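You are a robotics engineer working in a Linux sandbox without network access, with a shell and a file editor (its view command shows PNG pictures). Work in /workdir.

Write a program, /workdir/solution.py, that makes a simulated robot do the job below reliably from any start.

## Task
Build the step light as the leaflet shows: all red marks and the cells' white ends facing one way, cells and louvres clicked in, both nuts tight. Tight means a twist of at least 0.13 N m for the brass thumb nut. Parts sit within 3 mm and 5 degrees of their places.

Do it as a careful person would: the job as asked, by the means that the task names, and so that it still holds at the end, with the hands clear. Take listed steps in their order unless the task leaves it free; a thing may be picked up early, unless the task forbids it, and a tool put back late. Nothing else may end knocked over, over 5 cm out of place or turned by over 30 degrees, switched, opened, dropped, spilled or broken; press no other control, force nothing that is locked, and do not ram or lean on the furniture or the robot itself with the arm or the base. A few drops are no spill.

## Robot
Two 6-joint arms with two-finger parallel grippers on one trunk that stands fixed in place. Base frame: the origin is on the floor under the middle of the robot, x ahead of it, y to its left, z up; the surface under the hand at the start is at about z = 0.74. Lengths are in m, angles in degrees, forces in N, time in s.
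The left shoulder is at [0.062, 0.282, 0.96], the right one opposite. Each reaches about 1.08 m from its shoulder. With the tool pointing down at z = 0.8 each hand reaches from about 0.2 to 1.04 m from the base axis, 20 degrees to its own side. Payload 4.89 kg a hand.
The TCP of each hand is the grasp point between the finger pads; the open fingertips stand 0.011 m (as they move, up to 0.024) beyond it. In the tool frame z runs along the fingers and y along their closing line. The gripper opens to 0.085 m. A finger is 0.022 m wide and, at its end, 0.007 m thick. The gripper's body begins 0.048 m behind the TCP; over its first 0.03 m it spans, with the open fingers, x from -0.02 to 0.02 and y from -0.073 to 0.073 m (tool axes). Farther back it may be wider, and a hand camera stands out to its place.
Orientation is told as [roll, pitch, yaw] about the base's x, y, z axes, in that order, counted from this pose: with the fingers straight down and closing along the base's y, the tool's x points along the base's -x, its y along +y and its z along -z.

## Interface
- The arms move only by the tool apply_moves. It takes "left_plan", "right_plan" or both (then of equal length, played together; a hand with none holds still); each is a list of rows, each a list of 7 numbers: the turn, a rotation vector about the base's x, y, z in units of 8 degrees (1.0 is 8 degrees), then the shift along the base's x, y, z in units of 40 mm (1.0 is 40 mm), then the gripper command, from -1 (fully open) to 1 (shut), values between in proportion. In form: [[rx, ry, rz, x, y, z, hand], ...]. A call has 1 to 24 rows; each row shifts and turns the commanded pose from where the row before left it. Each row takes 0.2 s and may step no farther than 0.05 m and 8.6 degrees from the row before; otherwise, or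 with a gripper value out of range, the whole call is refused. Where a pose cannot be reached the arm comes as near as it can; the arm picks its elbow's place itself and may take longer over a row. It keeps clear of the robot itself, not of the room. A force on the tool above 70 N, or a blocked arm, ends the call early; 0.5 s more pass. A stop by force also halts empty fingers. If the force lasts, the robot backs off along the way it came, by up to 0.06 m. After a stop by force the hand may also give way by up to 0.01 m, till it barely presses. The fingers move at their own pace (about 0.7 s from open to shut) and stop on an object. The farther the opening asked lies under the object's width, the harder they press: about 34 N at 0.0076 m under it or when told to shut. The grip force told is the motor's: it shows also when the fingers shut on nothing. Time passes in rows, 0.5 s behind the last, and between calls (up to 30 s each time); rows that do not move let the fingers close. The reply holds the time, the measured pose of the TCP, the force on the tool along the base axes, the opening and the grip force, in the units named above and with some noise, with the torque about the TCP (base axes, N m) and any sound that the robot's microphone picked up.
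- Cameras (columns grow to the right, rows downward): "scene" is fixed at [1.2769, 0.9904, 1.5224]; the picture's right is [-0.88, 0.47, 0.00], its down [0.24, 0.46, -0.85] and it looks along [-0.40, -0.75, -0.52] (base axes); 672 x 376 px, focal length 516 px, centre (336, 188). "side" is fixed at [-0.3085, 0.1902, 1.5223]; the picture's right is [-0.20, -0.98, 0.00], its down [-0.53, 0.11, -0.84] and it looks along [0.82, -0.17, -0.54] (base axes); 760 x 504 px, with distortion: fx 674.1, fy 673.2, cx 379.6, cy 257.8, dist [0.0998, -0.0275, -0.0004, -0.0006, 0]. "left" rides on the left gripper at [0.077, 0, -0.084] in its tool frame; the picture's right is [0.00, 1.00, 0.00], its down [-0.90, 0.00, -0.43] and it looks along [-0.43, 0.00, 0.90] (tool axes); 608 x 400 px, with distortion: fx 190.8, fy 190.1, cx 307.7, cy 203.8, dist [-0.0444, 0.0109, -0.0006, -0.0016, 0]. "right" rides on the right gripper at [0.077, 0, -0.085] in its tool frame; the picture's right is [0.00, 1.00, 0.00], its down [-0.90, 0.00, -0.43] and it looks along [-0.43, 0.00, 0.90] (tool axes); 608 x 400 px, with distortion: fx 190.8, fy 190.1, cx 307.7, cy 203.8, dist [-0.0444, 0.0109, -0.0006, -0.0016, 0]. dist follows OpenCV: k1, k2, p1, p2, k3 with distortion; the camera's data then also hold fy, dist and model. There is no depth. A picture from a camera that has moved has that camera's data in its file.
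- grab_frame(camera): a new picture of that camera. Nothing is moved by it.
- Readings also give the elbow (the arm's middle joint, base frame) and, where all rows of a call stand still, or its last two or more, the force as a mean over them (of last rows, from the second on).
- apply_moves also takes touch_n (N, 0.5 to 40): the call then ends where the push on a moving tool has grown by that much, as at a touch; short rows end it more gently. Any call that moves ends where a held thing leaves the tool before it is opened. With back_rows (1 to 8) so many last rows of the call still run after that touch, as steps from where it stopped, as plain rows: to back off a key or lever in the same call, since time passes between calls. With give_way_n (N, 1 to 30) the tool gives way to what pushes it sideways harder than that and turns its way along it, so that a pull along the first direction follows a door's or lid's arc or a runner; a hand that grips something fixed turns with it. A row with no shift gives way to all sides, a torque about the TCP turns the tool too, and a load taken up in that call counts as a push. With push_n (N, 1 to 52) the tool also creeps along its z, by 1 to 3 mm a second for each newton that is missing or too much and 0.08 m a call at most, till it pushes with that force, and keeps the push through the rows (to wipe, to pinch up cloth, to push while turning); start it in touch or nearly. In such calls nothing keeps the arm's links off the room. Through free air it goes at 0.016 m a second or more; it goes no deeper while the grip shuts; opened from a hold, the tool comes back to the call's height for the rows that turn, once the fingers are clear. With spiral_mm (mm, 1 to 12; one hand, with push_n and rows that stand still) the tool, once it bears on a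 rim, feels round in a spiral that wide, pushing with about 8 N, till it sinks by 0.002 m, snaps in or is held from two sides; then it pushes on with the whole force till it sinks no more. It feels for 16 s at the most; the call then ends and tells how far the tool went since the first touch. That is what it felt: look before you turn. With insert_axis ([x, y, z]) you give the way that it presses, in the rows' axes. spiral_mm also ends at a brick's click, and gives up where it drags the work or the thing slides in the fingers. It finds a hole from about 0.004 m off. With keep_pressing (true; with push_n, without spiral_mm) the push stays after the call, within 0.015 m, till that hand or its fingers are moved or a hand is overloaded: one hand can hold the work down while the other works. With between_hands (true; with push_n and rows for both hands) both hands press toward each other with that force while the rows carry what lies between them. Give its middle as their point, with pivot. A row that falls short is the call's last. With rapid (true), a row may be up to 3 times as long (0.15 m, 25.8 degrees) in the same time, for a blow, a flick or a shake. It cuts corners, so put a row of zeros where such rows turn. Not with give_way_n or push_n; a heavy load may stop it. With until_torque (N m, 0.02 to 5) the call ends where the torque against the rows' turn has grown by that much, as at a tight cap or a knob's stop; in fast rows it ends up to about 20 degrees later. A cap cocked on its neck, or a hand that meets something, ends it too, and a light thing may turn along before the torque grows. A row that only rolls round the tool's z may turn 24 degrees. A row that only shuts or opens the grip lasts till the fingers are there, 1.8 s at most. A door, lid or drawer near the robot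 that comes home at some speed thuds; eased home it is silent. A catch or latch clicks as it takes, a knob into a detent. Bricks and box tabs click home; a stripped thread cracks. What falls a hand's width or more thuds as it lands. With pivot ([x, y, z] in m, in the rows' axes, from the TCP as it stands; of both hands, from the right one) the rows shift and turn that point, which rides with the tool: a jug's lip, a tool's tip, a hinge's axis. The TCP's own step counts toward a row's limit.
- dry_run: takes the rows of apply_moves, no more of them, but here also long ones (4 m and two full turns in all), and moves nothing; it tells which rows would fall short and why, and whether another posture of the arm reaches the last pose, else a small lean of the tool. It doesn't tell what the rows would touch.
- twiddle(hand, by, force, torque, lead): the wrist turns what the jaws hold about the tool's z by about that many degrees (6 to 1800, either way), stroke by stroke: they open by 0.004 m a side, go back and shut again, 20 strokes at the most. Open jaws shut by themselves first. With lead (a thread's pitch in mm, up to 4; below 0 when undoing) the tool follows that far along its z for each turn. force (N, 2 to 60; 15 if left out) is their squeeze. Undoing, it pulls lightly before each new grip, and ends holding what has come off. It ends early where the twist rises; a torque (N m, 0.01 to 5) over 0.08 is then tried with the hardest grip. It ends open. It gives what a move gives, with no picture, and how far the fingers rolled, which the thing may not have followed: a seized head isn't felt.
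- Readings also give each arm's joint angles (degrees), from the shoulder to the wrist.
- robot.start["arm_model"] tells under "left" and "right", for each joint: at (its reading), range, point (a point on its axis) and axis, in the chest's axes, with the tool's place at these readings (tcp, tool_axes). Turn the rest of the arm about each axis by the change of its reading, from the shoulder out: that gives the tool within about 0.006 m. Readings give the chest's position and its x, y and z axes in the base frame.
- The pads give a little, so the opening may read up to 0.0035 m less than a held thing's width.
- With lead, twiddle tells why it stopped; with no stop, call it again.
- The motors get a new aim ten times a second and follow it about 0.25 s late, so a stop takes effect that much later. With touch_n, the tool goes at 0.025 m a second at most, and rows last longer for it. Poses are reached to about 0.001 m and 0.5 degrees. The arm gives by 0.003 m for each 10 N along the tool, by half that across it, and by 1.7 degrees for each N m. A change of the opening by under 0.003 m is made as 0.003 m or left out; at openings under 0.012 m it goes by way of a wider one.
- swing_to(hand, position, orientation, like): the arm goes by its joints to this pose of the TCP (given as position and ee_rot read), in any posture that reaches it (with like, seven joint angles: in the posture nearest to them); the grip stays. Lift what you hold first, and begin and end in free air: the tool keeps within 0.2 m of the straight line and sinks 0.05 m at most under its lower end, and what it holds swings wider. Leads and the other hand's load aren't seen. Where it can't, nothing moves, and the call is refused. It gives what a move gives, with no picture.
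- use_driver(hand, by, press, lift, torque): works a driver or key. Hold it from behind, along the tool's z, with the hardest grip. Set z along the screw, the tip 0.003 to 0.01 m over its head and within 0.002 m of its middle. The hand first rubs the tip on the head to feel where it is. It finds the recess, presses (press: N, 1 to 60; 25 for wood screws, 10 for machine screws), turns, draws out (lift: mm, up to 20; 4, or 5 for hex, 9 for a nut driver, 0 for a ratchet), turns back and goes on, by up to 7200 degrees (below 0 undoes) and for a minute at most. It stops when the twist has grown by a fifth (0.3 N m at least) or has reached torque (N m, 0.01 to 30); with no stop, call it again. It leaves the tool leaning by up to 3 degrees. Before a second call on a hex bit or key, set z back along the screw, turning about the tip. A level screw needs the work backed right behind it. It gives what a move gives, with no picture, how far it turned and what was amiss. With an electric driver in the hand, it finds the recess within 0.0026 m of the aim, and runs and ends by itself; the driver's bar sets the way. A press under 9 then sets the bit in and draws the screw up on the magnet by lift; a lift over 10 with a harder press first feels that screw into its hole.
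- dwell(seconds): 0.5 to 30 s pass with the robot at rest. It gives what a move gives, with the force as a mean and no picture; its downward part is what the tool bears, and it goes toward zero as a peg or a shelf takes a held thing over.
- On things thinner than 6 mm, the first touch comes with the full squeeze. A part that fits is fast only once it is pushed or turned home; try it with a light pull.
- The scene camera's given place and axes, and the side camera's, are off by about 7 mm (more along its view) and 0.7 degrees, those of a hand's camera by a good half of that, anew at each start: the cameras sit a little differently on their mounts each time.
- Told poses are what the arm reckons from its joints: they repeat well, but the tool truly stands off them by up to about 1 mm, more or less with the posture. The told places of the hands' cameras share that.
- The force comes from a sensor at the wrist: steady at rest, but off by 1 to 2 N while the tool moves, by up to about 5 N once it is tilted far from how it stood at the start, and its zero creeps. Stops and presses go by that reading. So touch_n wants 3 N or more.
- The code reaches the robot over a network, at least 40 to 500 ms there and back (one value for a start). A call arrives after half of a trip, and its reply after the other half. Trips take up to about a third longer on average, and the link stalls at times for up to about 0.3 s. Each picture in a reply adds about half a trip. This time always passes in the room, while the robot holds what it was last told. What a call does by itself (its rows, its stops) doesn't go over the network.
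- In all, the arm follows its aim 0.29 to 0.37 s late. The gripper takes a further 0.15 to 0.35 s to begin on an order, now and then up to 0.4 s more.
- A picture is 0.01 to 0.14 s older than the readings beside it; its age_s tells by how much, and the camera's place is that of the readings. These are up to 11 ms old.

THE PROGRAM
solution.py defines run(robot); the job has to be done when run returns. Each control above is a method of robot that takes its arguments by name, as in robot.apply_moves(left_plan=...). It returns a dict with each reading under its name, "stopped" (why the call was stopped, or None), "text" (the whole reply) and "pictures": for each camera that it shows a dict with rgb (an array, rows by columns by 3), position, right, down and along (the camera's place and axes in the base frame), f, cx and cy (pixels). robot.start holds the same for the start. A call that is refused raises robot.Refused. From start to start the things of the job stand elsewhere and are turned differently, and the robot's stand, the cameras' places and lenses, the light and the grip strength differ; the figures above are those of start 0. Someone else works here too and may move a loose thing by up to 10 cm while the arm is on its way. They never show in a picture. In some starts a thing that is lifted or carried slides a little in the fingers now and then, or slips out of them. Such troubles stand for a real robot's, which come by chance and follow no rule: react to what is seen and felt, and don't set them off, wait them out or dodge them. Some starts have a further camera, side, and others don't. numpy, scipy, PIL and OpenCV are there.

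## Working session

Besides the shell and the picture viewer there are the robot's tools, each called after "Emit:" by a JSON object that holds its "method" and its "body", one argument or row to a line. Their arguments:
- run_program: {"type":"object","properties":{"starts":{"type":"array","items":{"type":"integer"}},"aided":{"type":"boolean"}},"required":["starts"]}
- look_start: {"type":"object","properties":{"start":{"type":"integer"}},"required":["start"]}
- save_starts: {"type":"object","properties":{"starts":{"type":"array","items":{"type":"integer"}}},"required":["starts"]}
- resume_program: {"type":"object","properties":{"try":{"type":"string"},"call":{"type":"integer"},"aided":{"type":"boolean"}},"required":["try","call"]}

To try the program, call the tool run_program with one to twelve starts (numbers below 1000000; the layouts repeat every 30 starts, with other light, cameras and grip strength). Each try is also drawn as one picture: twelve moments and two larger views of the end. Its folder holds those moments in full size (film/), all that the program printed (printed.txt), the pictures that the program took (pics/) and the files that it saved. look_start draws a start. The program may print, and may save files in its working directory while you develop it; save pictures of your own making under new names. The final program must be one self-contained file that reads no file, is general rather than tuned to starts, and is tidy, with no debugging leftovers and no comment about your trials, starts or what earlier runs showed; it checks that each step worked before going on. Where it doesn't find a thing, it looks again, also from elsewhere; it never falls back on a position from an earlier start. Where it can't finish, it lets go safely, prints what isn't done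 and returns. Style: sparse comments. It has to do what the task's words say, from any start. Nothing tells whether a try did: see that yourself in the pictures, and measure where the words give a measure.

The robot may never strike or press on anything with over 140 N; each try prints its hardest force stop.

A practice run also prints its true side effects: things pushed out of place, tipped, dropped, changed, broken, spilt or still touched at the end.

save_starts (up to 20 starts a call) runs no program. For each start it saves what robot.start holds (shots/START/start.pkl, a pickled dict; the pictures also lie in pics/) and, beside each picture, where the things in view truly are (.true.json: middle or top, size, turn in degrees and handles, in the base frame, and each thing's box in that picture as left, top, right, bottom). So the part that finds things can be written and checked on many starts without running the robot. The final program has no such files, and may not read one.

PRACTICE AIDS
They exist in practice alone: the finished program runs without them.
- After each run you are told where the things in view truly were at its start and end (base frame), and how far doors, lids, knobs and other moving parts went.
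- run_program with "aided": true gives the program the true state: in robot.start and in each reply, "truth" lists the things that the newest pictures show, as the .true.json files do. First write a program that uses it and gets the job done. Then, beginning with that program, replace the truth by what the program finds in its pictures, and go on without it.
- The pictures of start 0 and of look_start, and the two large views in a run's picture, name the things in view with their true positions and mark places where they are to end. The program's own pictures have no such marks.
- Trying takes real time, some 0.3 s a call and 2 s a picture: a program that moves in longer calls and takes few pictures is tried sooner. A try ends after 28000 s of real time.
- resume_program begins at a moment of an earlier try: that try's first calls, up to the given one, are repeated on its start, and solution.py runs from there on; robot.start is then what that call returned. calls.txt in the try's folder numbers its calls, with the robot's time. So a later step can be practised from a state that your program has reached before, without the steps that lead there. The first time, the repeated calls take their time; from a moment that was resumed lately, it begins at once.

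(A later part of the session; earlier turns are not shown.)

```bash
cd /workdir && cat src/10_base.py src/40_parts.py
```

```text
"""Builds the step light: cells, board, reflector, lens, cover, louvres and nuts.

Lengths are in mm and angles in degrees; poses are 4 x 4 matrices in the base frame.
A hand's frame has its origin at the TCP, z up along the fingers and the camera towards -x.
A part's frame has its origin in the middle of its underside and x towards its red mark.
"""
import copy
import functools
import itertools
import re

import cv2
import numpy as np
from scipy.spatial.transform import Rotation

TABLE = 740.0
HEADROOM = 72.0
WIDE_OPEN = 85.3
NUT_TORQUE = 0.18
THREAD = 5.6
FLIP = np.diag([-1.0, 1.0, -1.0])


class Trouble(Exception):
    """A step did not work."""


def pose(x=0.0, y=0.0, z=0.0, yaw=0.0, pitch=0.0, roll=0.0):
    T = np.eye(4)
    T[:3, :3] = Rotation.from_euler("xyz", [roll, pitch, yaw], degrees=True).as_matrix()
    T[:3, 3] = x, y, z
    return T


def twist(v):
    """The pose of a shift v[:3] and a rotation vector v[3:]."""
    T = np.tile(np.eye(4), v.shape[:-1] + (1, 1))
    T[..., :3, :3] = Rotation.from_rotvec(v[..., 3:], degrees=True).as_matrix()
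    T[..., :3, 3] = v[..., :3]
    return T


def untwist(T):
    return np.r_[T[:3, 3], Rotation.from_matrix(T[:3, :3]).as_rotvec(degrees=True)]


def frame(axes, origin):
    u, _, v = np.linalg.svd(np.array(axes, float).T)
    T = np.eye(4)
    T[:3, :3], T[:3, 3] = u @ v, origin
    return T


def inv(T):
    return np.linalg.inv(T)


def apply(T, points):
    return np.asarray(points, float) @ T[:3, :3].T + T[:3, 3]


def shifted(T, x=0.0, y=0.0, z=0.0):
    T = T.copy()
    T[:3, 3] += x, y, z
    return T


def wrap(angle):
    return (angle + 180.0) % 360.0 - 180.0


def lean_and_yaw(T):
    """Splits an orientation into a level rotation vector and the yaw that precedes it."""
    axis = np.cross([0.0, 0.0, 1.0], T[:3, 2])
    size = np.linalg.norm(axis)
    lean = axis / max(size, 1e-12) * np.degrees(np.arctan2(size, T[2, 2]))
    R = Rotation.from_rotvec(-lean, degrees=True).as_matrix() @ T[:3, :3]
    return lean, np.degrees(np.arctan2(R[1, 0], R[0, 0]))


def yaw_of(T):
    return lean_and_yaw(T)[1]


def tilt_of(T):
    return np.linalg.norm(lean_and_yaw(T)[0])


def levelled(T, z):
    return pose(*T[:2, 3], z, yaw_of(T))


def apart(A, B):
    return np.linalg.norm(A[:2, 3] - B[:2, 3])


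def box(x0, x1, y0, y1, z0, z1):
    return np.array([sorted((x0, x1)), sorted((y0, y1)), sorted((z0, z1))], float).T


def fingertip(opening):
    """How far the fingertips stand beyond the TCP."""
    return np.interp(opening, [0, 17, 34, 51, 60, 68, 77, 85.3], [24, 24.3, 23.1, 20.8, 18.9, 16.7, 13.9, 10.8])


def gripper_boxes(opening):
    tip, half = -fingertip(opening), opening / 2
    boxes = [box(-22, 22, -73, 73, 48, 78)]
    for s in (-1, 1):
        boxes += [box(-11, 11, s * half, s * (half + 7.5), tip, tip + 14),
                  box(-11, 11, s * half, s * (half + 14), tip + 14, tip + 38),
                  box(-20, 20, s * min(half, 12 + half / 2), s * (half + 28), tip + 38, 50)]
    return boxes


def circle(radius, z, count=8):
    angles = np.arange(count) * 2 * np.pi / count
    return np.c_[radius * np.cos(angles), radius * np.sin(angles), np.full(count, z)]


BOWL = np.vstack([circle(65, -15), circle(35, -55)])


# Colour mixes that rise across an edge, going out of the named material.
OUT_OF_GREY, OUT_OF_GREEN, OUT_OF_RED = (1, 0, -1), (1, -1, 0), (-1, 1, 0)
OUT_OF_BLACK, OUT_OF_WHITE, OUT_OF_BRASS, INTO_HOLE = (0.4, 0.4, 0.4), (0.5, 0, -1.5), (-0.8, 0, 1.4), (-0.5, -0.5, -0.5)


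def edge(a, b, outward, mix, spacing=3.0):
    """Samples along an edge; each row holds a point, the tangent, the way out and the colour mix."""
    a, b = np.array(a, float), np.array(b, float)
    length = np.linalg.norm(b - a)
    count = max(2, int(length / spacing))
    points = a + np.outer(np.linspace(0.8 / length, 1 - 0.8 / length, count), b - a)
    return np.c_[points, np.tile(np.r_[(b - a) / length, outward, mix], (count, 1))]


def polygon(corners, z, mix, spacing=3.0):
    """The edges of a level polygon; going round it anticlockwise, the way out is to the right."""
    pairs = zip(corners, corners[1:] + corners[:1])
    return np.vstack([edge((*a, z), (*b, z), (b[1] - a[1], a[0] - b[0], 0), mix, spacing) for a, b in pairs])


def oblong(x, y):
    return [(-x, -y), (x, -y), (x, y), (-x, y)]


def hole(x, y, z, radius, mix=INTO_HOLE, count=12):
    c, s = np.cos(np.arange(count) * 2 * np.pi / count), np.sin(np.arange(count) * 2 * np.pi / count)
    zero = 0 * c
    return np.c_[x + radius * c, y + radius * s, z + zero, -s, c, zero, -c, -s, zero, np.tile(mix, (count, 1))]


def box_outline(b, eye, mix, spacing=3.0):
    """The edges of a box that lie on its silhouette."""
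    rows = []
    for i, j, k in ((0, 1, 2), (1, 2, 0), (2, 0, 1)):
        for sj, sk in itertools.product((0, 1), repeat=2):
            facing = [(eye[axis] - b[s, axis]) * (2 * s - 1) > 0 for axis, s in ((j, sj), (k, sk))]
            if facing[0] != facing[1]:
                ends, outward = np.zeros((2, 3)), np.zeros(3)
                ends[:, i], ends[:, j], ends[:, k] = b[:, i], b[sj, j], b[sk, k]
                outward[[j, k]] = 2 * sj - 1, 2 * sk - 1
                rows.append(edge(*ends, outward, mix, spacing))
    return np.vstack(rows)


def drum_outline(start, end, radius, eye, mix, spacing=2.0, ends=("cap", "cap")):
    """The silhouette of a cylinder; each end is a cap, a seam on its surface or None."""
    start, end = np.array(start, float), np.array(end, float)
    axis = (end - start) / np.linalg.norm(end - start)
    towards = eye - start - axis * ((eye - start) @ axis)
    distance = max(np.linalg.norm(towards), 1e-6)
    towards, rows = towards / distance, [np.zeros((0, 12))]
    across = np.cross(axis, towards)
    limit = np.arccos(min(1, radius / distance))
    if distance > radius:
        for s in (-1, 1):
            out = np.cos(limit) * towards + s * np.sin(limit) * across
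            rows.append(edge(start + radius * out, end + radius * out, out, mix, spacing))
    for centre, way, style in ((start, -axis, ends[0]), (end, axis, ends[1])):
        for angle in np.arange(-np.pi, np.pi, spacing / radius):
            out = np.cos(angle) * towards + np.sin(angle) * across
            if style == "seam" and abs(angle) < limit - 0.3:
                rows.append(np.r_[centre + radius * out, np.cross(axis, out), way, mix])
            elif style == "cap" and (abs(angle) < limit) != ((eye - centre) @ way > 0):
                rows.append(np.r_[centre + radius * out, np.cross(axis, out), out + way, mix])
    return np.vstack(rows)


def housing_edges(eye):
    """The rim where it is grey and stands out against the table."""
    rows = box_outline(box(-112, 112, -29, 29, 0, 18), eye, OUT_OF_GREY)
    return rows[(rows[:, 2] > 17.9) & ((rows[:, 0] < 91) | ((rows[:, 0] > 111.5) & (abs(rows[:, 1]) < 25)))]


def cover_edges(eye):
    s = np.sign(eye[0])
    return np.vstack([polygon(oblong(111.6, 28.6), 30, OUT_OF_GREY), hole(100.9 * s, 0, 30, 3.7, OUT_OF_GREY),
                      edge((70 * s, -14, 30), (70 * s, 14, 30), (-s, 0, 0), OUT_OF_GREY),
                      polygon([(74, -10.3), (86.8, 0), (74, 10.3)], 30, OUT_OF_RED)])


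def overturned_cover_edges(eye):
    return np.vstack([box_outline(box(-112, 112, -29, 29, 5, 35), eye, OUT_OF_GREY), polygon(oblong(70, 14)[::-1], 6.5, OUT_OF_GREY)])


def plate_edges(thickness, mix):
    return lambda eye: box_outline(box(-93, 93, -18, 18, 0, thickness), eye, mix)


def reflector_edges(eye):
    return polygon(oblong(93, 18), 10, OUT_OF_WHITE)


def cell_edges(eye):
    return np.vstack([drum_outline((-25, 0, 7), (10.5, 0, 7), 7, eye, OUT_OF_GREEN, 1.5, ("cap", "seam")),
                      drum_outline((10.5, 0, 7), (23.3, 0, 7), 7, eye, OUT_OF_GREY, 1.5, (None, "cap"))])


def louvre_edges(eye, upright=True):
    rows = box_outline(box(-10, 10, -27, 27, 0, 10.5), eye, OUT_OF_BLACK, 1.5)
    rows = rows[(abs(rows[:, 1]) > 17) | (upright & (rows[:, 0] < -9) & (rows[:, 2] > 10))]
    return np.vstack([rows, hole(0, -21.5, 10.5, 2.6), hole(0, 21.5, 10.5, 2.6)])


def standing_louvre_edges(eye):
    rows = box_outline(box(-5.25, 5.25, -27, 27, 0, 20), eye, OUT_OF_BLACK, 1.5)
    return rows[abs(rows[:, 1]) > 17]


def nut_edges(eye):
    return np.vstack([drum_outline((0, 0, 0), (0, 0, 12), 10.8, eye, OUT_OF_BRASS, 1.5), hole(0, 0, 12, 3.2)])


def standing_nut_edges(eye):
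    return drum_outline((-6, 0, 11), (6, 0, 11), 10.8, eye, OUT_OF_BRASS, 1.5)


def spots(xs, ys, z):
    return np.array([(x, y, z) for x in xs for y in ys], float)


def fence(x, y, z, along=7, across=2):
    """Spots round an oblong."""
    return np.vstack([spots(np.linspace(-x + 6, x - 6, along), (-y, y), z),
                      spots((-x, x), np.linspace(-y / 2, y / 2, across), z)])


class Grip:
    """How a part is held: its width there, the fingertips' height over its underside, and how much higher will do."""

    def __init__(self, width, tips, leeway, shifts=(0,), lean=0, yaws=(0, 180)):
        self.width, self.tips, self.leeway, self.shifts, self.lean, self.yaws = width, tips, leeway, shifts, lean, yaws


class Kind:
    """A kind of thing. Its looks are groups of spots with the material that they show (or with "-", don't).

    Its hints are rings of spots with the least share of a material; they tell where to search.
    It is put into the assembly with the first of its grips.
    """

    def __init__(self, name, size, looks=(), edges=None, grips=(), boxes=None, hints=None, period=360, lies_at=0.0, rolls=False):
        self.name, self.size, self.looks, self.edges, self.grips = name, np.array(size, float), looks, edges, grips
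        self.period, self.lies_at, self.rolls, self.long = period, lies_at, rolls, size[0] > 100
        self.boxes = boxes or [box(-size[0] / 2, size[0] / 2, -size[1] / 2, size[1] / 2, 0, size[2])]
        self.hints = hints or [(name, circle(min(size[:2]) / 2.5, points[0, 2]), 0.34) for name, points in looks[:1]]
        self.part, self.aspects, self.back = self, [self], None

    def fallen(self, size, looks, edges, grips, tip=0, period=180, **more):
        """A way that the part may lie after a fall. A small part is righted by tipping it so far about its y."""
        aspect = Kind(self.name, size, looks, edges, grips, period=period, **more)
        aspect.part = self
        aspect.tipped = pose(z=abs(pose(pitch=tip)[2, :3]) @ aspect.size / 2, pitch=tip) @ pose(z=-size[2] / 2)
        return aspect

    def add_aspect(self, *description, **more):
        """Adds a way of lying that can be told by sight."""
        self.aspects.append(self.fallen(*description, **more))

    def add_back(self, features):
        """Adds a plate's other side, which is plain where its face has features."""
        self.back, self.features = copy.copy(self), features

    def turns(self, T):
        """The poses in which the part looks the same."""
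        return [T @ pose(yaw=yaw) for yaw in range(0, 360, self.period or 15)]

    def turned_like(self, T, other):
        return max(self.turns(T), key=lambda U: U[:3, 0] @ other[:3, 0])


def plate(name, thickness, material, edges, tips, leeway):
    looks = [(material, np.vstack([fence(88, 14, thickness, 9), spots((-72, -36, 0, 36, 72), (0,), thickness)])),
             ("-" + material, spots(np.linspace(-80, 80, 7), (-25, 25), thickness / 2)),
             ("-" + material, spots((-100, 100), (-10, 0, 10), thickness / 2)),
             (material, spots((-80, 80), (-10, 0, 10), thickness))]
    grips = [Grip(36, tips, leeway, shifts=(0, -20, 20, -36, 36), lean=20), Grip(36, tips, leeway, shifts=(-58, 58))]
    return Kind(name, (186, 36, thickness), looks, edges, grips, period=180, lies_at=10.0)


CLEARING = ("wood", circle(70, 0, 16), 0.27)
HOUSING = Kind("housing", (224, 58, 18),
               [("-wood", fence(108, 25, 14, 11)), ("wood", spots(np.linspace(-100, 100, 9), (-38, 38), 9)),
                ("wood", spots((-122, 122), (-20, -10, 10, 20), 9)), ("grey", spots(np.linspace(-100, 80, 7), (-25, 25), 14)),
                ("red", np.vstack([spots((100,), (-20, -13, 13, 20), 4), spots((98, 106), (-27.5, 27.5), 18)]))],
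               housing_edges, [Grip(58, 4, 5, shifts=(0, -20, 20))],
               boxes=[box(-112, 112, -29, 29, 0, 18), box(-92, 92, -10, 10, 0, 23)]
               + [box(s * x0, s * x1, -r, r, 0, z) for s in (-1, 1) for x0, x1, r, z in ((84, 107, 5.5, 44), (98, 104, 3, 58))],
               hints=[("-wood", circle(23, 14), 0.34), CLEARING])
COVER = Kind("cover", (224, 58, 30),
             [("grey", np.vstack([fence(107, 23, 30, 11), spots((-90, -80, 93), (-12, 12), 30)])),
              ("-grey", np.vstack([spots(np.linspace(-100, 100, 7), (-35, 35), 30), spots((-118, 118), (-15, 15), 30)])),
              ("-grey", spots((-36, 0, 36), (-9, 0, 9), 27)), ("red", spots((77, 80), (-2.5, 2.5), 30))],
             cover_edges, [Grip(58, 14, 7, shifts=(0, -15, 15, -30, 30), lean=15)],
             hints=[("grey", circle(23, 30), 0.34), CLEARING])
BOARD = plate("board", 2.0, "green", plate_edges(2, OUT_OF_GREEN), -5.0, 6.7)
REFLECTOR = plate("reflector", 10.0, "white", reflector_edges, -4.0, 10)
LENS = plate("lens", 6.0, "blue", plate_edges(6, OUT_OF_GREY), -2.5, 6)
CELL = Kind("cell", (50, 14, 14),
            [("green", spots(np.linspace(-21, 8, 5), (-3.5, 0, 3.5), 9)), ("grey", spots((15, 18, 21), (-3, 0, 3), 9)),
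             ("-green", fence(31, 11.5, 7, 6)), ("-grey", spots((15, 21), (-12, 12), 7))],
            cell_edges, [Grip(14, 2.5, 3), Grip(49, 2.5, 4, shifts=(0, -7, 7), yaws=(90, 270))], lies_at=6.0, rolls=True)
LOUVRE = Kind("louvre", (20, 54, 10.5),
              [("black", np.vstack([spots((-6, -1), (-22, -11, 0, 11, 22), 9), spots((6,), (-22, 22), 9)])),
               ("wood", np.vstack([spots((-17, 17), (-22, -8, 8, 22), 5), spots((-5, 5), (-34, 34), 5)])),
               ("red", spots((7.5,), (-11, -4, 4, 11), 4))],
              louvre_edges, [Grip(54, 2.0, 4), Grip(20, 1.5, 5, shifts=(-21, 21), yaws=(90, 270))])
NUT = Kind("nut", (22, 22, 12), [("brass", circle(7, 10)), ("-brass", circle(16.5, 6, 10)), ("wood", circle(21, 6, 10))],
           nut_edges, [Grip(22, 2.5, 4, yaws=(0,)), Grip(22, 2.5, 4, shifts=(-6, 6), yaws=(0,))], period=0)

BOARD.add_back(spots((-54, -18, 18, 54), (0,), 2))
COVER.add_aspect((224, 58, 35),
                 [("grey", np.vstack([fence(100, 21, 15, 11), spots((-90, -80, 80, 90), (-12, 12), 8)])),
                  ("-grey", np.vstack([spots(np.linspace(-100, 100, 7), (-35, 35), 35), spots((-118, 118), (-15, 15), 35)])),
                  ("wood", spots((-36, 0, 36), (-6, 0, 6), 6)), ("-red", spots((-80, -77, 77, 80), (-2.5, 2.5), 30))],
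                 overturned_cover_edges, [Grip(58, 19, 7, shifts=(0, -15, 15, -30, 30), lean=15)], hints=COVER.hints)
LOUVRE.add_aspect(LOUVRE.size,
                  [("black", spots((-6, 0, 6), (-22, -11, 0, 11, 22), 7)), LOUVRE.looks[1],
                   ("-red", spots((-7.5, 7.5), (-11, -4, 4, 11), 4))],
                  functools.partial(louvre_edges, upright=False), [Grip(54, 1.5, 4, (0, -4, 4), 50), LOUVRE.grips[1]], tip=80)
LOUVRE.add_aspect((10.5, 54, 20),
                  [("black", np.vstack([spots((-2.5, 2.5), (-24, -20, 20, 24), z) for z in (2, 18)])),
                   ("wood", np.vstack([spots((-14, 14), (-22, -8, 8, 22), 10), spots((0,), (-37, 37), 10)])),
                   ("-wood", spots((0,), (-12, -6, 0, 6, 12), 10))],
                  standing_louvre_edges, [Grip(54, 6, 5, (0, -4, 4), 35), Grip(10.5, 6, 6, (-21, 21), yaws=(90, 270))], tip=60)
NUT.add_aspect((12, 22, 22), [("brass", np.vstack([spots((-3, 3), (-6, 0, 6), z) for z in (5, 17)])),
                              ("-brass", fence(14, 17, 11, 2)), ("wood", circle(24, 11, 10))],
               standing_nut_edges, [Grip(22, 3, 4, (0, -4, 4), 35), Grip(12, 6, 6, yaws=(90, 270))], tip=60, rolls=True)
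UPTURNED_NUT = NUT.fallen(NUT.size, NUT.looks, nut_edges, [Grip(22, 1.5, 4, (0, -4, 4), 50, yaws=(0,))], tip=85, period=0)

CELL_REST = Kind("cell rest", (70, 120, 4))
PLATE_REST = Kind("plate rest", (130, 195, 10), boxes=[box(-65, 65, -97, 97, 0, 3)] + [box(x - 4, x + 4, -97, 97, 0, 9.5) for x in (-58, 58)])

# The leaflet's frame lies in the middle of its foot, with y towards where it leans.
LEAFLET_RUN, LEAFLET_TOP = 193.0, 265.0
SLOPE = np.array([0, LEAFLET_RUN, LEAFLET_TOP]) / LEAFLET_TOP


def on_leaflet(xs, heights):
    return np.array([(x, 0, 0) + z * SLOPE for x in xs for z in heights])


LEAFLET = Kind("leaflet", (420, LEAFLET_RUN, LEAFLET_TOP),
               [("paper", on_leaflet(np.linspace(-195, 195, 9), (7,))), ("wood", spots(np.linspace(-195, 195, 9), (-12,), 0)),
                ("paper", on_leaflet((-200, 200), (15, 45, 90, 150, 210))), ("-paper", on_leaflet((-224, 224), (8, 25, 45))),
                ("wood", on_leaflet((-224, 224), (4, 15))), ("-wood", on_leaflet((-140, 0, 140), (40, 100, 160, 220)))],
               boxes=[box(-215, 215, z * SLOPE[1] - 3, LEAFLET_RUN + 10, z, z + 15) for z in np.arange(0, LEAFLET_TOP, 15)],
               hints=[("paper", circle(14, 7), 0.15), ("wood", circle(14, 0), 0.2)])
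```

```bash
cd /workdir && cat src/60_table.py; cat tmp/plan.py
```

```text
class Slot:
    """A part's place in the housing's frame.

    The part may first touch at mouth above its seat; stopped lower than inside, it has found its way in.
    """

    def __init__(self, kind, x, z, mouth, inside, clicks=False):
        self.kind, self.pose, self.mouth, self.inside, self.clicks = kind, pose(x, 0, z), mouth, inside, clicks


SLOTS = ([Slot(CELL, x, 8.0, 16, 17.5, clicks=True) for x in (-57, 0, 57)]
         + [Slot(BOARD, 0, 24.1, 20, 4), Slot(REFLECTOR, 0, 27.3, 17, 5), Slot(LENS, 0, 37.3, 7, 4), Slot(COVER, 0, 18.0, 14, 2.5)]
         + [Slot(LOUVRE, x, 48.0, 5, 2.8, clicks=True) for x in (-54, -18, 18, 54)]
         + [Slot(NUT, x, 48.0, 10, 7.7) for x in (-101, 101)])
BARE = Slot(HOUSING, 0, 0, 0, 0)


class Thing:
    def __init__(self, kind, T):
        self.kind, self.pose, self.in_hand = kind, T, None
        self.lost = self.strayed = self.shaken = self.doubted = False
        self.misses, self.regrips = [], 0

    def on_rails(self):
        return self.kind.lies_at > 8 and abs(self.pose[2, 3] - TABLE - self.kind.lies_at) < 1.5 and tilt_of(self.pose) < 2


class Relief:
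    """How high the solids stand, on a grid of 2 mm."""

    def __init__(self, solids, margin):
        self.height = np.full((1000, 750), TABLE - 1, np.float32)
        blocks = [apply(T, corners(piece)) for T, boxes in solids for b in grown(boxes, (margin, margin, 0))
                  for piece in ([b] if T[2, 2] > 0.9999 else diced(b, 12))]
        for block in sorted(blocks, key=lambda points: points[:, 2].max()):
            cv2.fillConvexPoly(self.height, cv2.convexHull(self.cells(block)), float(block[:, 2].max()))

    @staticmethod
    def cells(points):
        return np.rint(points[:, :2] / 2 + [0, 500]).astype(np.int32).clip(0, [749, 999])

    def depth(self, points):
        """How deep the deepest of the points lies in a solid."""
        column, row = self.cells(points).T
        return (self.height[row, column] - points[:, 2]).max()

    def clear(self, points):
        return self.depth(points) < 0


class Table:
    """What is known of the table: the things on it, and the slots that are filled."""

    def __init__(self):
        self.things, self.filled, self.overview = [], [], []
        self.housing, self.play = None, np.eye(4)

    def add(self, kind, T):
        self.things.append(Thing(kind, T))
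        return self.things[-1]

    def all_of(self, kind):
        return [thing for thing in self.things if thing.kind.part is kind]

    def goal(self, slot):
        rides = slot is self.top() or slot.kind is LOUVRE
        return self.housing.pose @ (self.play if rides else np.eye(4)) @ slot.pose

    def on_assembly(self, thing):
        return (abs((inv(self.housing.pose) @ thing.pose)[:2, 3]) < HOUSING.size[:2] / 2).all()

    def solids(self, *without):
        standing = [thing for thing in self.things if thing not in without and thing.in_hand is None and not thing.lost]
        built = self.filled if self.housing in standing else []
        return [(thing.pose, thing.kind.boxes) for thing in standing] + [(self.goal(slot), slot.kind.boxes) for slot in built]

    def beside(self, thing):
        """The solids that may hide a part from close by."""
        return [(T, boxes) for T, boxes in self.solids(thing, *self.all_of(LEAFLET)) if apart(T, thing.pose) < 230]

    def relief(self, *without, margin=2.5):
        return Relief(self.solids(*without), margin)

    def sightings(self, kind, shots, z, centre=None, radius=380, least=0.3):
        """Where the pictures show the kind, as (likeness, pose), the surest first."""
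        leaflets = [(thing.pose, LEAFLET.boxes) for thing in self.all_of(LEAFLET)]
        found = []
        for shot in shots:
            eye = shot.camera[:3, 3]
            middle = (eye + 200 * shot.camera[:3, 2])[:2] if centre is None else centre
            found += [f for f in search(kind, [shot], middle, radius, z, 6, least) if not blocked(eye, f[1][None, :3, 3], leaflets)[0]]
        found.sort(key=lambda f: -f[0])
        merged = []
        while found:
            score, T = found[0]
            same = [f for f in found if apart(f[1], T) < 22]
            found = [f for f in found if apart(f[1], T) >= 22]
            T[:2, 3] = np.mean([U[:2, 3] for other, U in same if other > score - 0.15], axis=0)
            merged.append((score + 0.2 * sum(f[0] for f in same[1:3]), T))
        return sorted(merged, key=lambda f: -f[0])

    def free_places(self, thing):
        """Poses on the bare table with room round the part, the nearest first."""
        x, y = [g.ravel() for g in np.meshgrid(np.arange(350, 950, 25.0), np.arange(-600, 601, 25.0))]
        yaws = yaw_of(thing.pose) + np.array(sorted(range(-165, 181, 15), key=abs))
        length, width = thing.kind.size[:2] / 2 + 24
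        ground = lattice(box(-length, length, -width, width, 0, 0), 18)
        bare = np.hstack([share("wood", ground, self.overview, placings(x, y, TABLE, [yaw])) for yaw in yaws]) > 0.93
        relief = self.relief(thing)
        cost = np.hypot(x - thing.pose[0, 3], y - thing.pose[1, 3])[:, None] + abs(yaws - yaws[0])
        for i, k in sorted(np.argwhere(bare), key=lambda index: cost[tuple(index)]):
            T = pose(x[i], y[i], TABLE, yaws[k])
            if relief.clear(apply(T, ground)):
                yield T

    def slides(self, thing):
        """For each way that a part can be drawn, the shifts along it and the poses in which it would then lie."""
        T, relief, rails = thing.pose, self.relief(thing), inv(self.all_of(PLATE_REST)[0].pose)
        length, width = thing.kind.size[:2] / 2
        underside = lattice(box(-length, length, -width, width, 1.5, 1.5), 10)
        touching = max(0, relief.depth(apply(T, underside))) if tilt_of(T) > 2 else 0
        for angle in (90, 270, 0, 180, 45, 135, 225, 315):
            stops = []
            for shift in np.outer(np.arange(12, 150, 12), pose(yaw=yaw_of(T) + angle)[:3, 0]):
                U = shifted(T, *shift)
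                if relief.depth(apply(U, underside)) > touching or (thing.on_rails() and (abs((rails @ U)[:2, 3]) > [25, 80]).any()):
                    break
                U = U if thing.on_rails() else levelled(U, TABLE)
                if relief.clear(apply(U, underside)):
                    stops.append((shift, U))
            yield stops

    def measure(self, thing, shots):
        """The pose in which the pictures show a loose part near where it should be, if they do."""
        kind, T, solids = thing.kind, thing.pose, self.beside(thing)
        if thing.shaken:
            fits = [fit_askew(kind, U, shots, solids) for U in (settle(kind, shots, T)[1], T)]
        else:
            found = [U for _, U in search(kind, shots, T[:2, 3], 20, T[2, 3], least=0.3)]
            fits = [Fit(kind, kind.turned_like(U, T), shots, ON_TABLE, solids, sweep=(3, 3, 0, 0, 0, 4)) for U in found]
        fit = max(fits, key=lambda fit: fit.support, default=None)
        if not fit or fit.support < 0.4:
            return None
        return fit.pose if kind.period else fit.pose @ pose(yaw=yaw_of(T) - yaw_of(fit.pose))

    def top(self):
        """The slot of the part by which the assembly is seen best."""
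        return next((slot for slot in self.filled[::-1] if slot.kind in (REFLECTOR, LENS, COVER)), BARE)

    def posts(self):
        return self.housing.pose, HOUSING.boxes[2:]

    def register(self, shots):
        """Measures where the assembly stands; returns how far off its ends may be, if it was seen where expected."""
        top = self.top()
        above = [(self.goal(slot), grown(slot.kind.boxes, (2, 2, 0))) for slot in self.filled if slot.pose[2, 3] > top.pose[2, 3] + 20]
        others = self.solids(self.housing, *self.all_of(LEAFLET))
        fit = Fit(top.kind, self.goal(top), shots, ON_TABLE, [*others, *above, self.posts()], sweep=(4, 4, 0, 0, 0, 2))
        if fit.support < 0.5:
            return np.inf
        doubt = np.linalg.norm(fit.error[[0, 1, 5]] * [1, 1, np.radians(100)])
        if doubt < 0.8:
            self.housing.pose = fit.pose @ inv(self.play @ top.pose)
        return doubt

    def seated(self, slot, shots):
        """Whether the pictures show the part in its slot."""
        T = self.goal(slot)
        if not slot.kind.long:
            return share(*slot.kind.looks[0], shots, T) > 0.5
        fit = Fit(slot.kind, T, shots, (3, 3, 3, 0.01, 3, 4), [self.posts()], sweep=(4, 4, 0, 0, 0, 2))
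        ends = apply(inv(T) @ fit.pose, spots((-93, 93), (0,), 0))
        return fit.support > 0.5 and abs(ends[:, 2]).max() < 0.45 * slot.mouth

    def note_play(self, shots):
        """Measures from above how the part just put on lies within its play on the pins or studs."""
        slot, self.play = self.filled[-1], np.eye(4)
        if slot.kind is not COVER:
            rim = Fit(HOUSING, self.housing.pose, shots, ON_TABLE, [(self.goal(slot), grown(slot.kind.boxes, 2))], sweep=(4, 4, 0, 0, 0, 2))
            if rim.support > 0.6:
                self.housing.pose = rim.pose
        if slot is self.top():
            before = self.housing.pose
            self.register(shots)
            change = untwist(inv(before) @ self.housing.pose)
            self.play = pose(*change[:2].clip(-0.6, 0.6), 0, change[5].clip(-0.35, 0.35))
            self.housing.pose = self.housing.pose @ inv(self.play)
import sys; sys.path.insert(0,'.')
import dv,core,pickle,types
from core import *
dv.KINDS['nut*9']=UPTURNED_NUT
tiles=[]
for run in sys.argv[1:]:
    shots=dv.logged(run)[:6]; s=int(run.split('start')[1])%30
    X,Y=np.meshgrid(np.arange(1400,0,-3.),np.arange(900,-1000,-3.),indexing='ij'); P=np.c_[X.ravel(),Y.ravel(),np.full(X.size,TABLE)]
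    img=np.zeros((X.size,3)); best=np.full(X.size,1e9)
    for sh in shots:
        ok=sh.sees(P)&(apply(inv(sh.camera),P)[:,2]>50); d=np.linalg.norm(P-sh.camera[:3,3],axis=1); use=ok&(d<best); best[use]=d[use]
        img[use]=sample(sh.rgb,sh.project(P).reshape(*X.shape,2)).reshape(-1,3)[use]
    img=np.ascontiguousarray(img.reshape(*X.shape,3).clip(0,255).astype(np.uint8))
    px=lambda p:(int((900-p[1])/3),int((1400-p[0])/3))
    h=Hand(types.SimpleNamespace(start=pickle.load(open(f'shots/{s}/start.pkl','rb'))),'right')
    if run=='030_start17':
        T=pose(693,-327.2,833.5,-31.2,74,-1.1); heading,out,end=h.wrist_joints(T); w=T[:3,3]+242*T[:3,2]
        pts=[T[:3,3],w,w-100*out,h.shoulder+end,h.shoulder]; print(np.round(pts))
        for a,b in zip(pts,pts[1:]): cv2.line(img,px(a),px(b),(255,0,0),2)
    for y in(-470,470): cv2.circle(img,px((340,y)),4,(0,255,0),-1)
    cv2.putText(img,run,(5,15),0,.5,(255,255,0))
    tiles.append(img)
while len(tiles)%3: tiles.append(0*tiles[0])
cv2.imwrite('tmp/a.png',np.vstack([np.hstack(tiles[k:k+3]) for k in range(0,len(tiles),3)])[...,::-1])
```

```bash
cd /workdir && python3 tmp/plan.py 030_start17 030_start12 030_start24 019_start3 019_start10 020_start17; grep -n "leant" -r runs/030_start*/trace.txt runs/019_start3/trace.txt runs/019_start10/trace.txt | cut -c1-330 | head -30
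```

```text
[[ 693. -327.  834.]
 [ 894. -444.  900.]
 [ 866. -438.  996.]
 [ 841. -570.  996.]
 [  60. -420.  960.]]
runs/030_start12/trace.txt:302:[186]     apply r 7 {'touch_n': 5} t=662.7 [ 819.2 -170.8  763.3] [-0.2, 54.7, -107.5] F [-0.2, 2.0, -0.4] M [0.03, -0.12, -0.1] w 21.3 41.6 the right forearm leant on something, up to 5 N | stopped in row 7 (right hand): 
runs/030_start17/trace.txt:118:[71]     apply r 19  t=153.0 [ 693.  -327.2  833.5] [-1.1, 74.0, -31.2] F [0.88, -0.09, 1.22] M [0.04, 0.21, -0.01] w 21.6 27.4 the right forearm leant on something, up to 32 N | stopped in row 19 (right hand): the arm was blocked (forearm on something outside); the commanded pose is now the measur
runs/030_start17/trace.txt:144:[86]     apply r 19  t=188.6 [ 685.7 -318.   833.8] [-0.5, 74.0, -30.4] F [0.82, -0.25, 0.83] M [0.05, 0.23, -0.03] w 21.2 33.6 the right forearm leant on something, up to 31 N | stopped in row 19 (right hand): the arm was blocked (forearm on something outside); the commanded pose is now the measur
runs/030_start17/trace.txt:170:[101]     apply r 19  t=222.4 [ 694.3 -326.4  834.3] [-1.2, 73.8, -31.3] F [0.82, -0.06, 1.13] M [0.04, 0.26, 0.04] w 21.6 27.0 the right forearm leant on something, up to 52 N | hardest press of base, trunk or arm so far: 31 N | stopped in row 19 (right hand): the arm was blocked (forearm on somet
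runs/030_start17/trace.txt:174:[102]     apply r 2  t=223.7 [ 694.4 -326.3  834.2] [-1.2, 73.8, -31.3] F [1.02, -0.35, -2.09] M [0.02, 0.23, 0.01] w 21.6 27.8 the right forearm leant on something, up to 18 N | hardest press of base, trunk or arm so far: 31 N
runs/030_start17/trace.txt:177:[103]     apply r 16  t=227.8 [ 671.5 -315.4  838.8] [0.1, -9.8, -30.2] F [0.12, -0.12, -0.28] M [0.06, 0.01, 0.02] w 21.6 27.4 the right forearm leant on something, up to 16 N | hardest press of base, trunk or arm so far: 31 N
runs/030_start17/trace.txt:196:[116]     apply r 19  t=257.4 [ 684.9 -319.1  833.9] [-0.5, 73.8, -30.8] F [0.76, -0.26, 0.51] M [0.06, 0.27, 0.09] w 21.2 27.0 the right forearm leant on something, up to 28 N | hardest press of base, trunk or arm so far: 31 N | stopped in row 19 (right hand): the arm was blocked (forearm on somet
runs/030_start17/trace.txt:222:[131]     apply r 19  t=293.5 [ 684.9 -319.2  832.8] [-0.4, 73.9, -30.6] F [0.82, -0.07, 0.59] M [0.01, 0.17, 0.04] w 21.2 33.5 the right forearm leant on something, up to 32 N | hardest press of base, trunk or arm so far: 31 N | stopped in row 19 (right hand): the arm was blocked (forearm on somet
runs/030_start17/trace.txt:248:[146]     apply r 19  t=327.2 [ 693.9 -328.1  833.7] [0.3, 73.6, -30.1] F [0.39, -0.08, 0.82] M [0.02, 0.21, 0.0] w 21.2 27.1 the right forearm leant on something, up to 31 N | hardest press of base, trunk or arm so far: 31 N | stopped in row 19 (right hand): the arm was blocked (forearm on somethi
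runs/030_start17/trace.txt:274:[161]     apply r 19  t=361.2 [ 691.4 -333.6  834.1] [-1.3, 74.3, -47.0] F [1.6, -0.65, 1.08] M [-0.02, 0.11, 0.05] w 22.0 27.6 the right forearm leant on something, up to 27 N | hardest press of base, trunk or arm so far: 31 N | stopped in row 19 (right hand): the arm was blocked (forearm on somet
runs/030_start17/trace.txt:278:[162]     apply r 2  t=362.5 [ 691.5 -333.9  834. ] [-1.2, 74.2, -46.9] F [1.81, -1.07, -1.24] M [0.01, 0.15, 0.08] w 22.0 27.5 the right forearm leant on something, up to 4 N | hardest press of base, trunk or arm so far: 31 N
runs/030_start17/trace.txt:300:[176]     apply r 19  t=396.9 [ 686.7 -319.6  833.8] [0.9, 73.5, -29.3] F [0.72, 0.05, 0.33] M [0.02, 0.19, 0.03] w 21.2 33.3 the right forearm leant on something, up to 31 N | hardest press of base, trunk or arm so far: 31 N | stopped in row 19 (right hand): the arm was blocked (forearm on somethi
runs/030_start17/trace.txt:326:[191]     apply r 19  t=431.4 [ 692.2 -333.6  834.3] [0.5, 74.0, -44.8] F [1.46, -0.83, 0.7] M [0.03, 0.16, 0.07] w 22.0 28.5 the right forearm leant on something, up to 30 N | hardest press of base, trunk or arm so far: 31 N | stopped in row 19 (right hand): the arm was blocked (forearm on somethi
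runs/030_start17/trace.txt:330:[192]     apply r 2  t=432.6 [ 692.3 -333.6  834.3] [0.5, 74.0, -44.8] F [1.79, -1.12, -1.54] M [0.04, 0.16, 0.03] w 22.0 29.1 the right forearm leant on something, up to 8 N | hardest press of base, trunk or arm so far: 31 N
runs/030_start17/trace.txt:333:[193]     apply r 16  t=436.7 [ 674.4 -315.5  838.9] [-0.1, -10.0, -45.0] F [0.4, -0.25, -0.26] M [0.09, 0.06, 0.01] w 22.0 28.9 the right forearm leant on something, up to 6 N | hardest press of base, trunk or arm so far: 31 N
runs/030_start17/trace.txt:352:[206]     apply r 19  t=465.7 [ 692.8 -333.7  834.5] [0.7, 73.8, -44.8] F [1.31, -0.98, 0.72] M [0.04, 0.16, 0.04] w 22.0 27.5 the right forearm leant on something, up to 25 N | hardest press of base, trunk or arm so far: 31 N | stopped in row 19 (right hand): the arm was blocked (forearm on someth
runs/030_start17/trace.txt:378:[221]     apply r 19  t=499.7 [ 691.9 -333.3  833.8] [0.8, 74.1, -44.4] F [1.32, -0.68, 0.34] M [0.06, 0.16, 0.02] w 22.0 33.4 the right forearm leant on something, up to 24 N | hardest press of base, trunk or arm so far: 31 N | stopped in row 19 (right hand): the arm was blocked (forearm on someth
runs/030_start17/trace.txt:382:[222]     apply r 2  t=501.0 [ 691.9 -333.3  833.8] [0.8, 74.1, -44.4] F [1.7, -1.11, -1.64] M [0.06, 0.17, 0.04] w 22.0 33.4 the right forearm leant on something, up to 8 N | hardest press of base, trunk or arm so far: 31 N
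runs/030_start17/trace.txt:385:[223]     apply r 16  t=505.1 [ 674.5 -316.4  837.8] [0.0, -10.1, -45.2] F [0.24, 0.01, -0.2] M [0.0, 0.02, 0.0] w 22.0 33.4 the right forearm leant on something, up to 7 N | hardest press of base, trunk or arm so far: 31 N
runs/030_start17/trace.txt:404:[236]     apply r 19  t=533.6 [ 693.8 -335.3  834. ] [1.4, 73.1, -43.7] F [1.42, -0.74, 0.43] M [-0.01, 0.11, 0.04] w 22.0 27.0 the right forearm leant on something, up to 46 N | hardest press of base, trunk or arm so far: 31 N | stopped in row 19 (right hand): the arm was blocked (forearm on somet
runs/030_start17/trace.txt:408:[237]     apply r 2  t=534.9 [ 693.7 -335.4  833.3] [1.3, 73.1, -43.8] F [1.56, -1.02, -1.46] M [0.01, 0.15, 0.05] w 22.0 27.5 the right forearm leant on something, up to 8 N | hardest press of base, trunk or arm so far: 31 N
runs/030_start17/trace.txt:430:[251]     apply r 19  t=568.3 [ 685.2 -327.3  834.5] [0.7, 73.3, -44.4] F [1.94, -1.49, -0.26] M [0.05, 0.18, 0.06] w 22.0 27.2 the right forearm leant on something, up to 47 N | hardest press of base, trunk or arm so far: 31 N | stopped in row 19 (right hand): the arm was blocked (forearm on somet
runs/030_start17/trace.txt:456:[266]     apply r 19  t=603.5 [ 684.6 -326.2  834.4] [0.2, 73.8, -45.4] F [1.81, -1.51, 0.29] M [0.05, 0.14, 0.04] w 22.0 33.3 the right forearm leant on something, up to 39 N | hardest press of base, trunk or arm so far: 31 N | stopped in row 19 (right hand): the arm was blocked (forearm on someth
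runs/030_start17/trace.txt:482:[281]     apply r 19  t=638.4 [ 685.7 -326.8  835.1] [-0.2, 73.1, -44.8] F [2.87, -1.4, -1.29] M [0.03, 0.12, 0.01] w 22.0 27.7 the right forearm leant on something, up to 55 N | hardest press of base, trunk or arm so far: 35 N | stopped in row 19 (right hand): the arm was blocked (forearm on somet
runs/030_start17/trace.txt:510:[296]     apply r 19  t=673.4 [ 686.3 -326.5  834.6] [0.2, 73.2, -44.7] F [1.96, -1.58, -0.3] M [0.06, 0.18, 0.03] w 22.0 26.9 the right forearm leant on something, up to 48 N | hardest press of base, trunk or arm so far: 35 N | stopped in row 19 (right hand): the arm was blocked (forearm on someth
runs/030_start17/trace.txt:538:[311]     apply r 19  t=707.5 [ 694.8 -333.5  835.4] [-0.5, 73.3, -46.0] F [2.06, -1.08, -0.97] M [0.04, 0.19, 0.09] w 22.0 33.6 the right forearm leant on something, up to 50 N | hardest press of base, trunk or arm so far: 35 N | stopped in row 19 (right hand): the arm was blocked (forearm on some
runs/030_start17/trace.txt:543:[312]     apply r 2  t=708.8 [ 694.8 -333.5  835.5] [-0.5, 73.3, -46.0] F [1.86, -0.83, -1.61] M [0.04, 0.19, 0.07] w 22.0 33.4 the right forearm leant on something, up to 12 N | hardest press of base, trunk or arm so far: 35 N
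runs/030_start17/trace.txt:546:[313]     apply r 16  t=712.9 [ 676.4 -316.   838.2] [0.0, -10.0, -45.1] F [0.51, -0.19, -0.58] M [0.04, 0.04, 0.02] w 22.0 33.5 the right forearm leant on something, up to 10 N | hardest press of base, trunk or arm so far: 35 N
runs/030_start17/trace.txt:566:[326]     apply r 19  t=741.4 [ 695.6 -334.6  835.3] [0.7, 72.9, -44.7] F [2.73, -0.95, -1.11] M [0.02, 0.17, 0.08] w 22.0 27.2 the right forearm leant on something, up to 51 N | hardest press of base, trunk or arm so far: 35 N | stopped in row 19 (right hand): the arm was blocked (forearm on somet
runs/030_start17/trace.txt:571:[327]     apply r 2  t=742.7 [ 695.7 -334.6  835.2] [0.7, 72.8, -44.6] F [2.13, -0.96, -1.52] M [0.02, 0.17, 0.07] w 22.0 27.5 the right forearm leant on something, up to 15 N | hardest press of base, trunk or arm so far: 35 N
```

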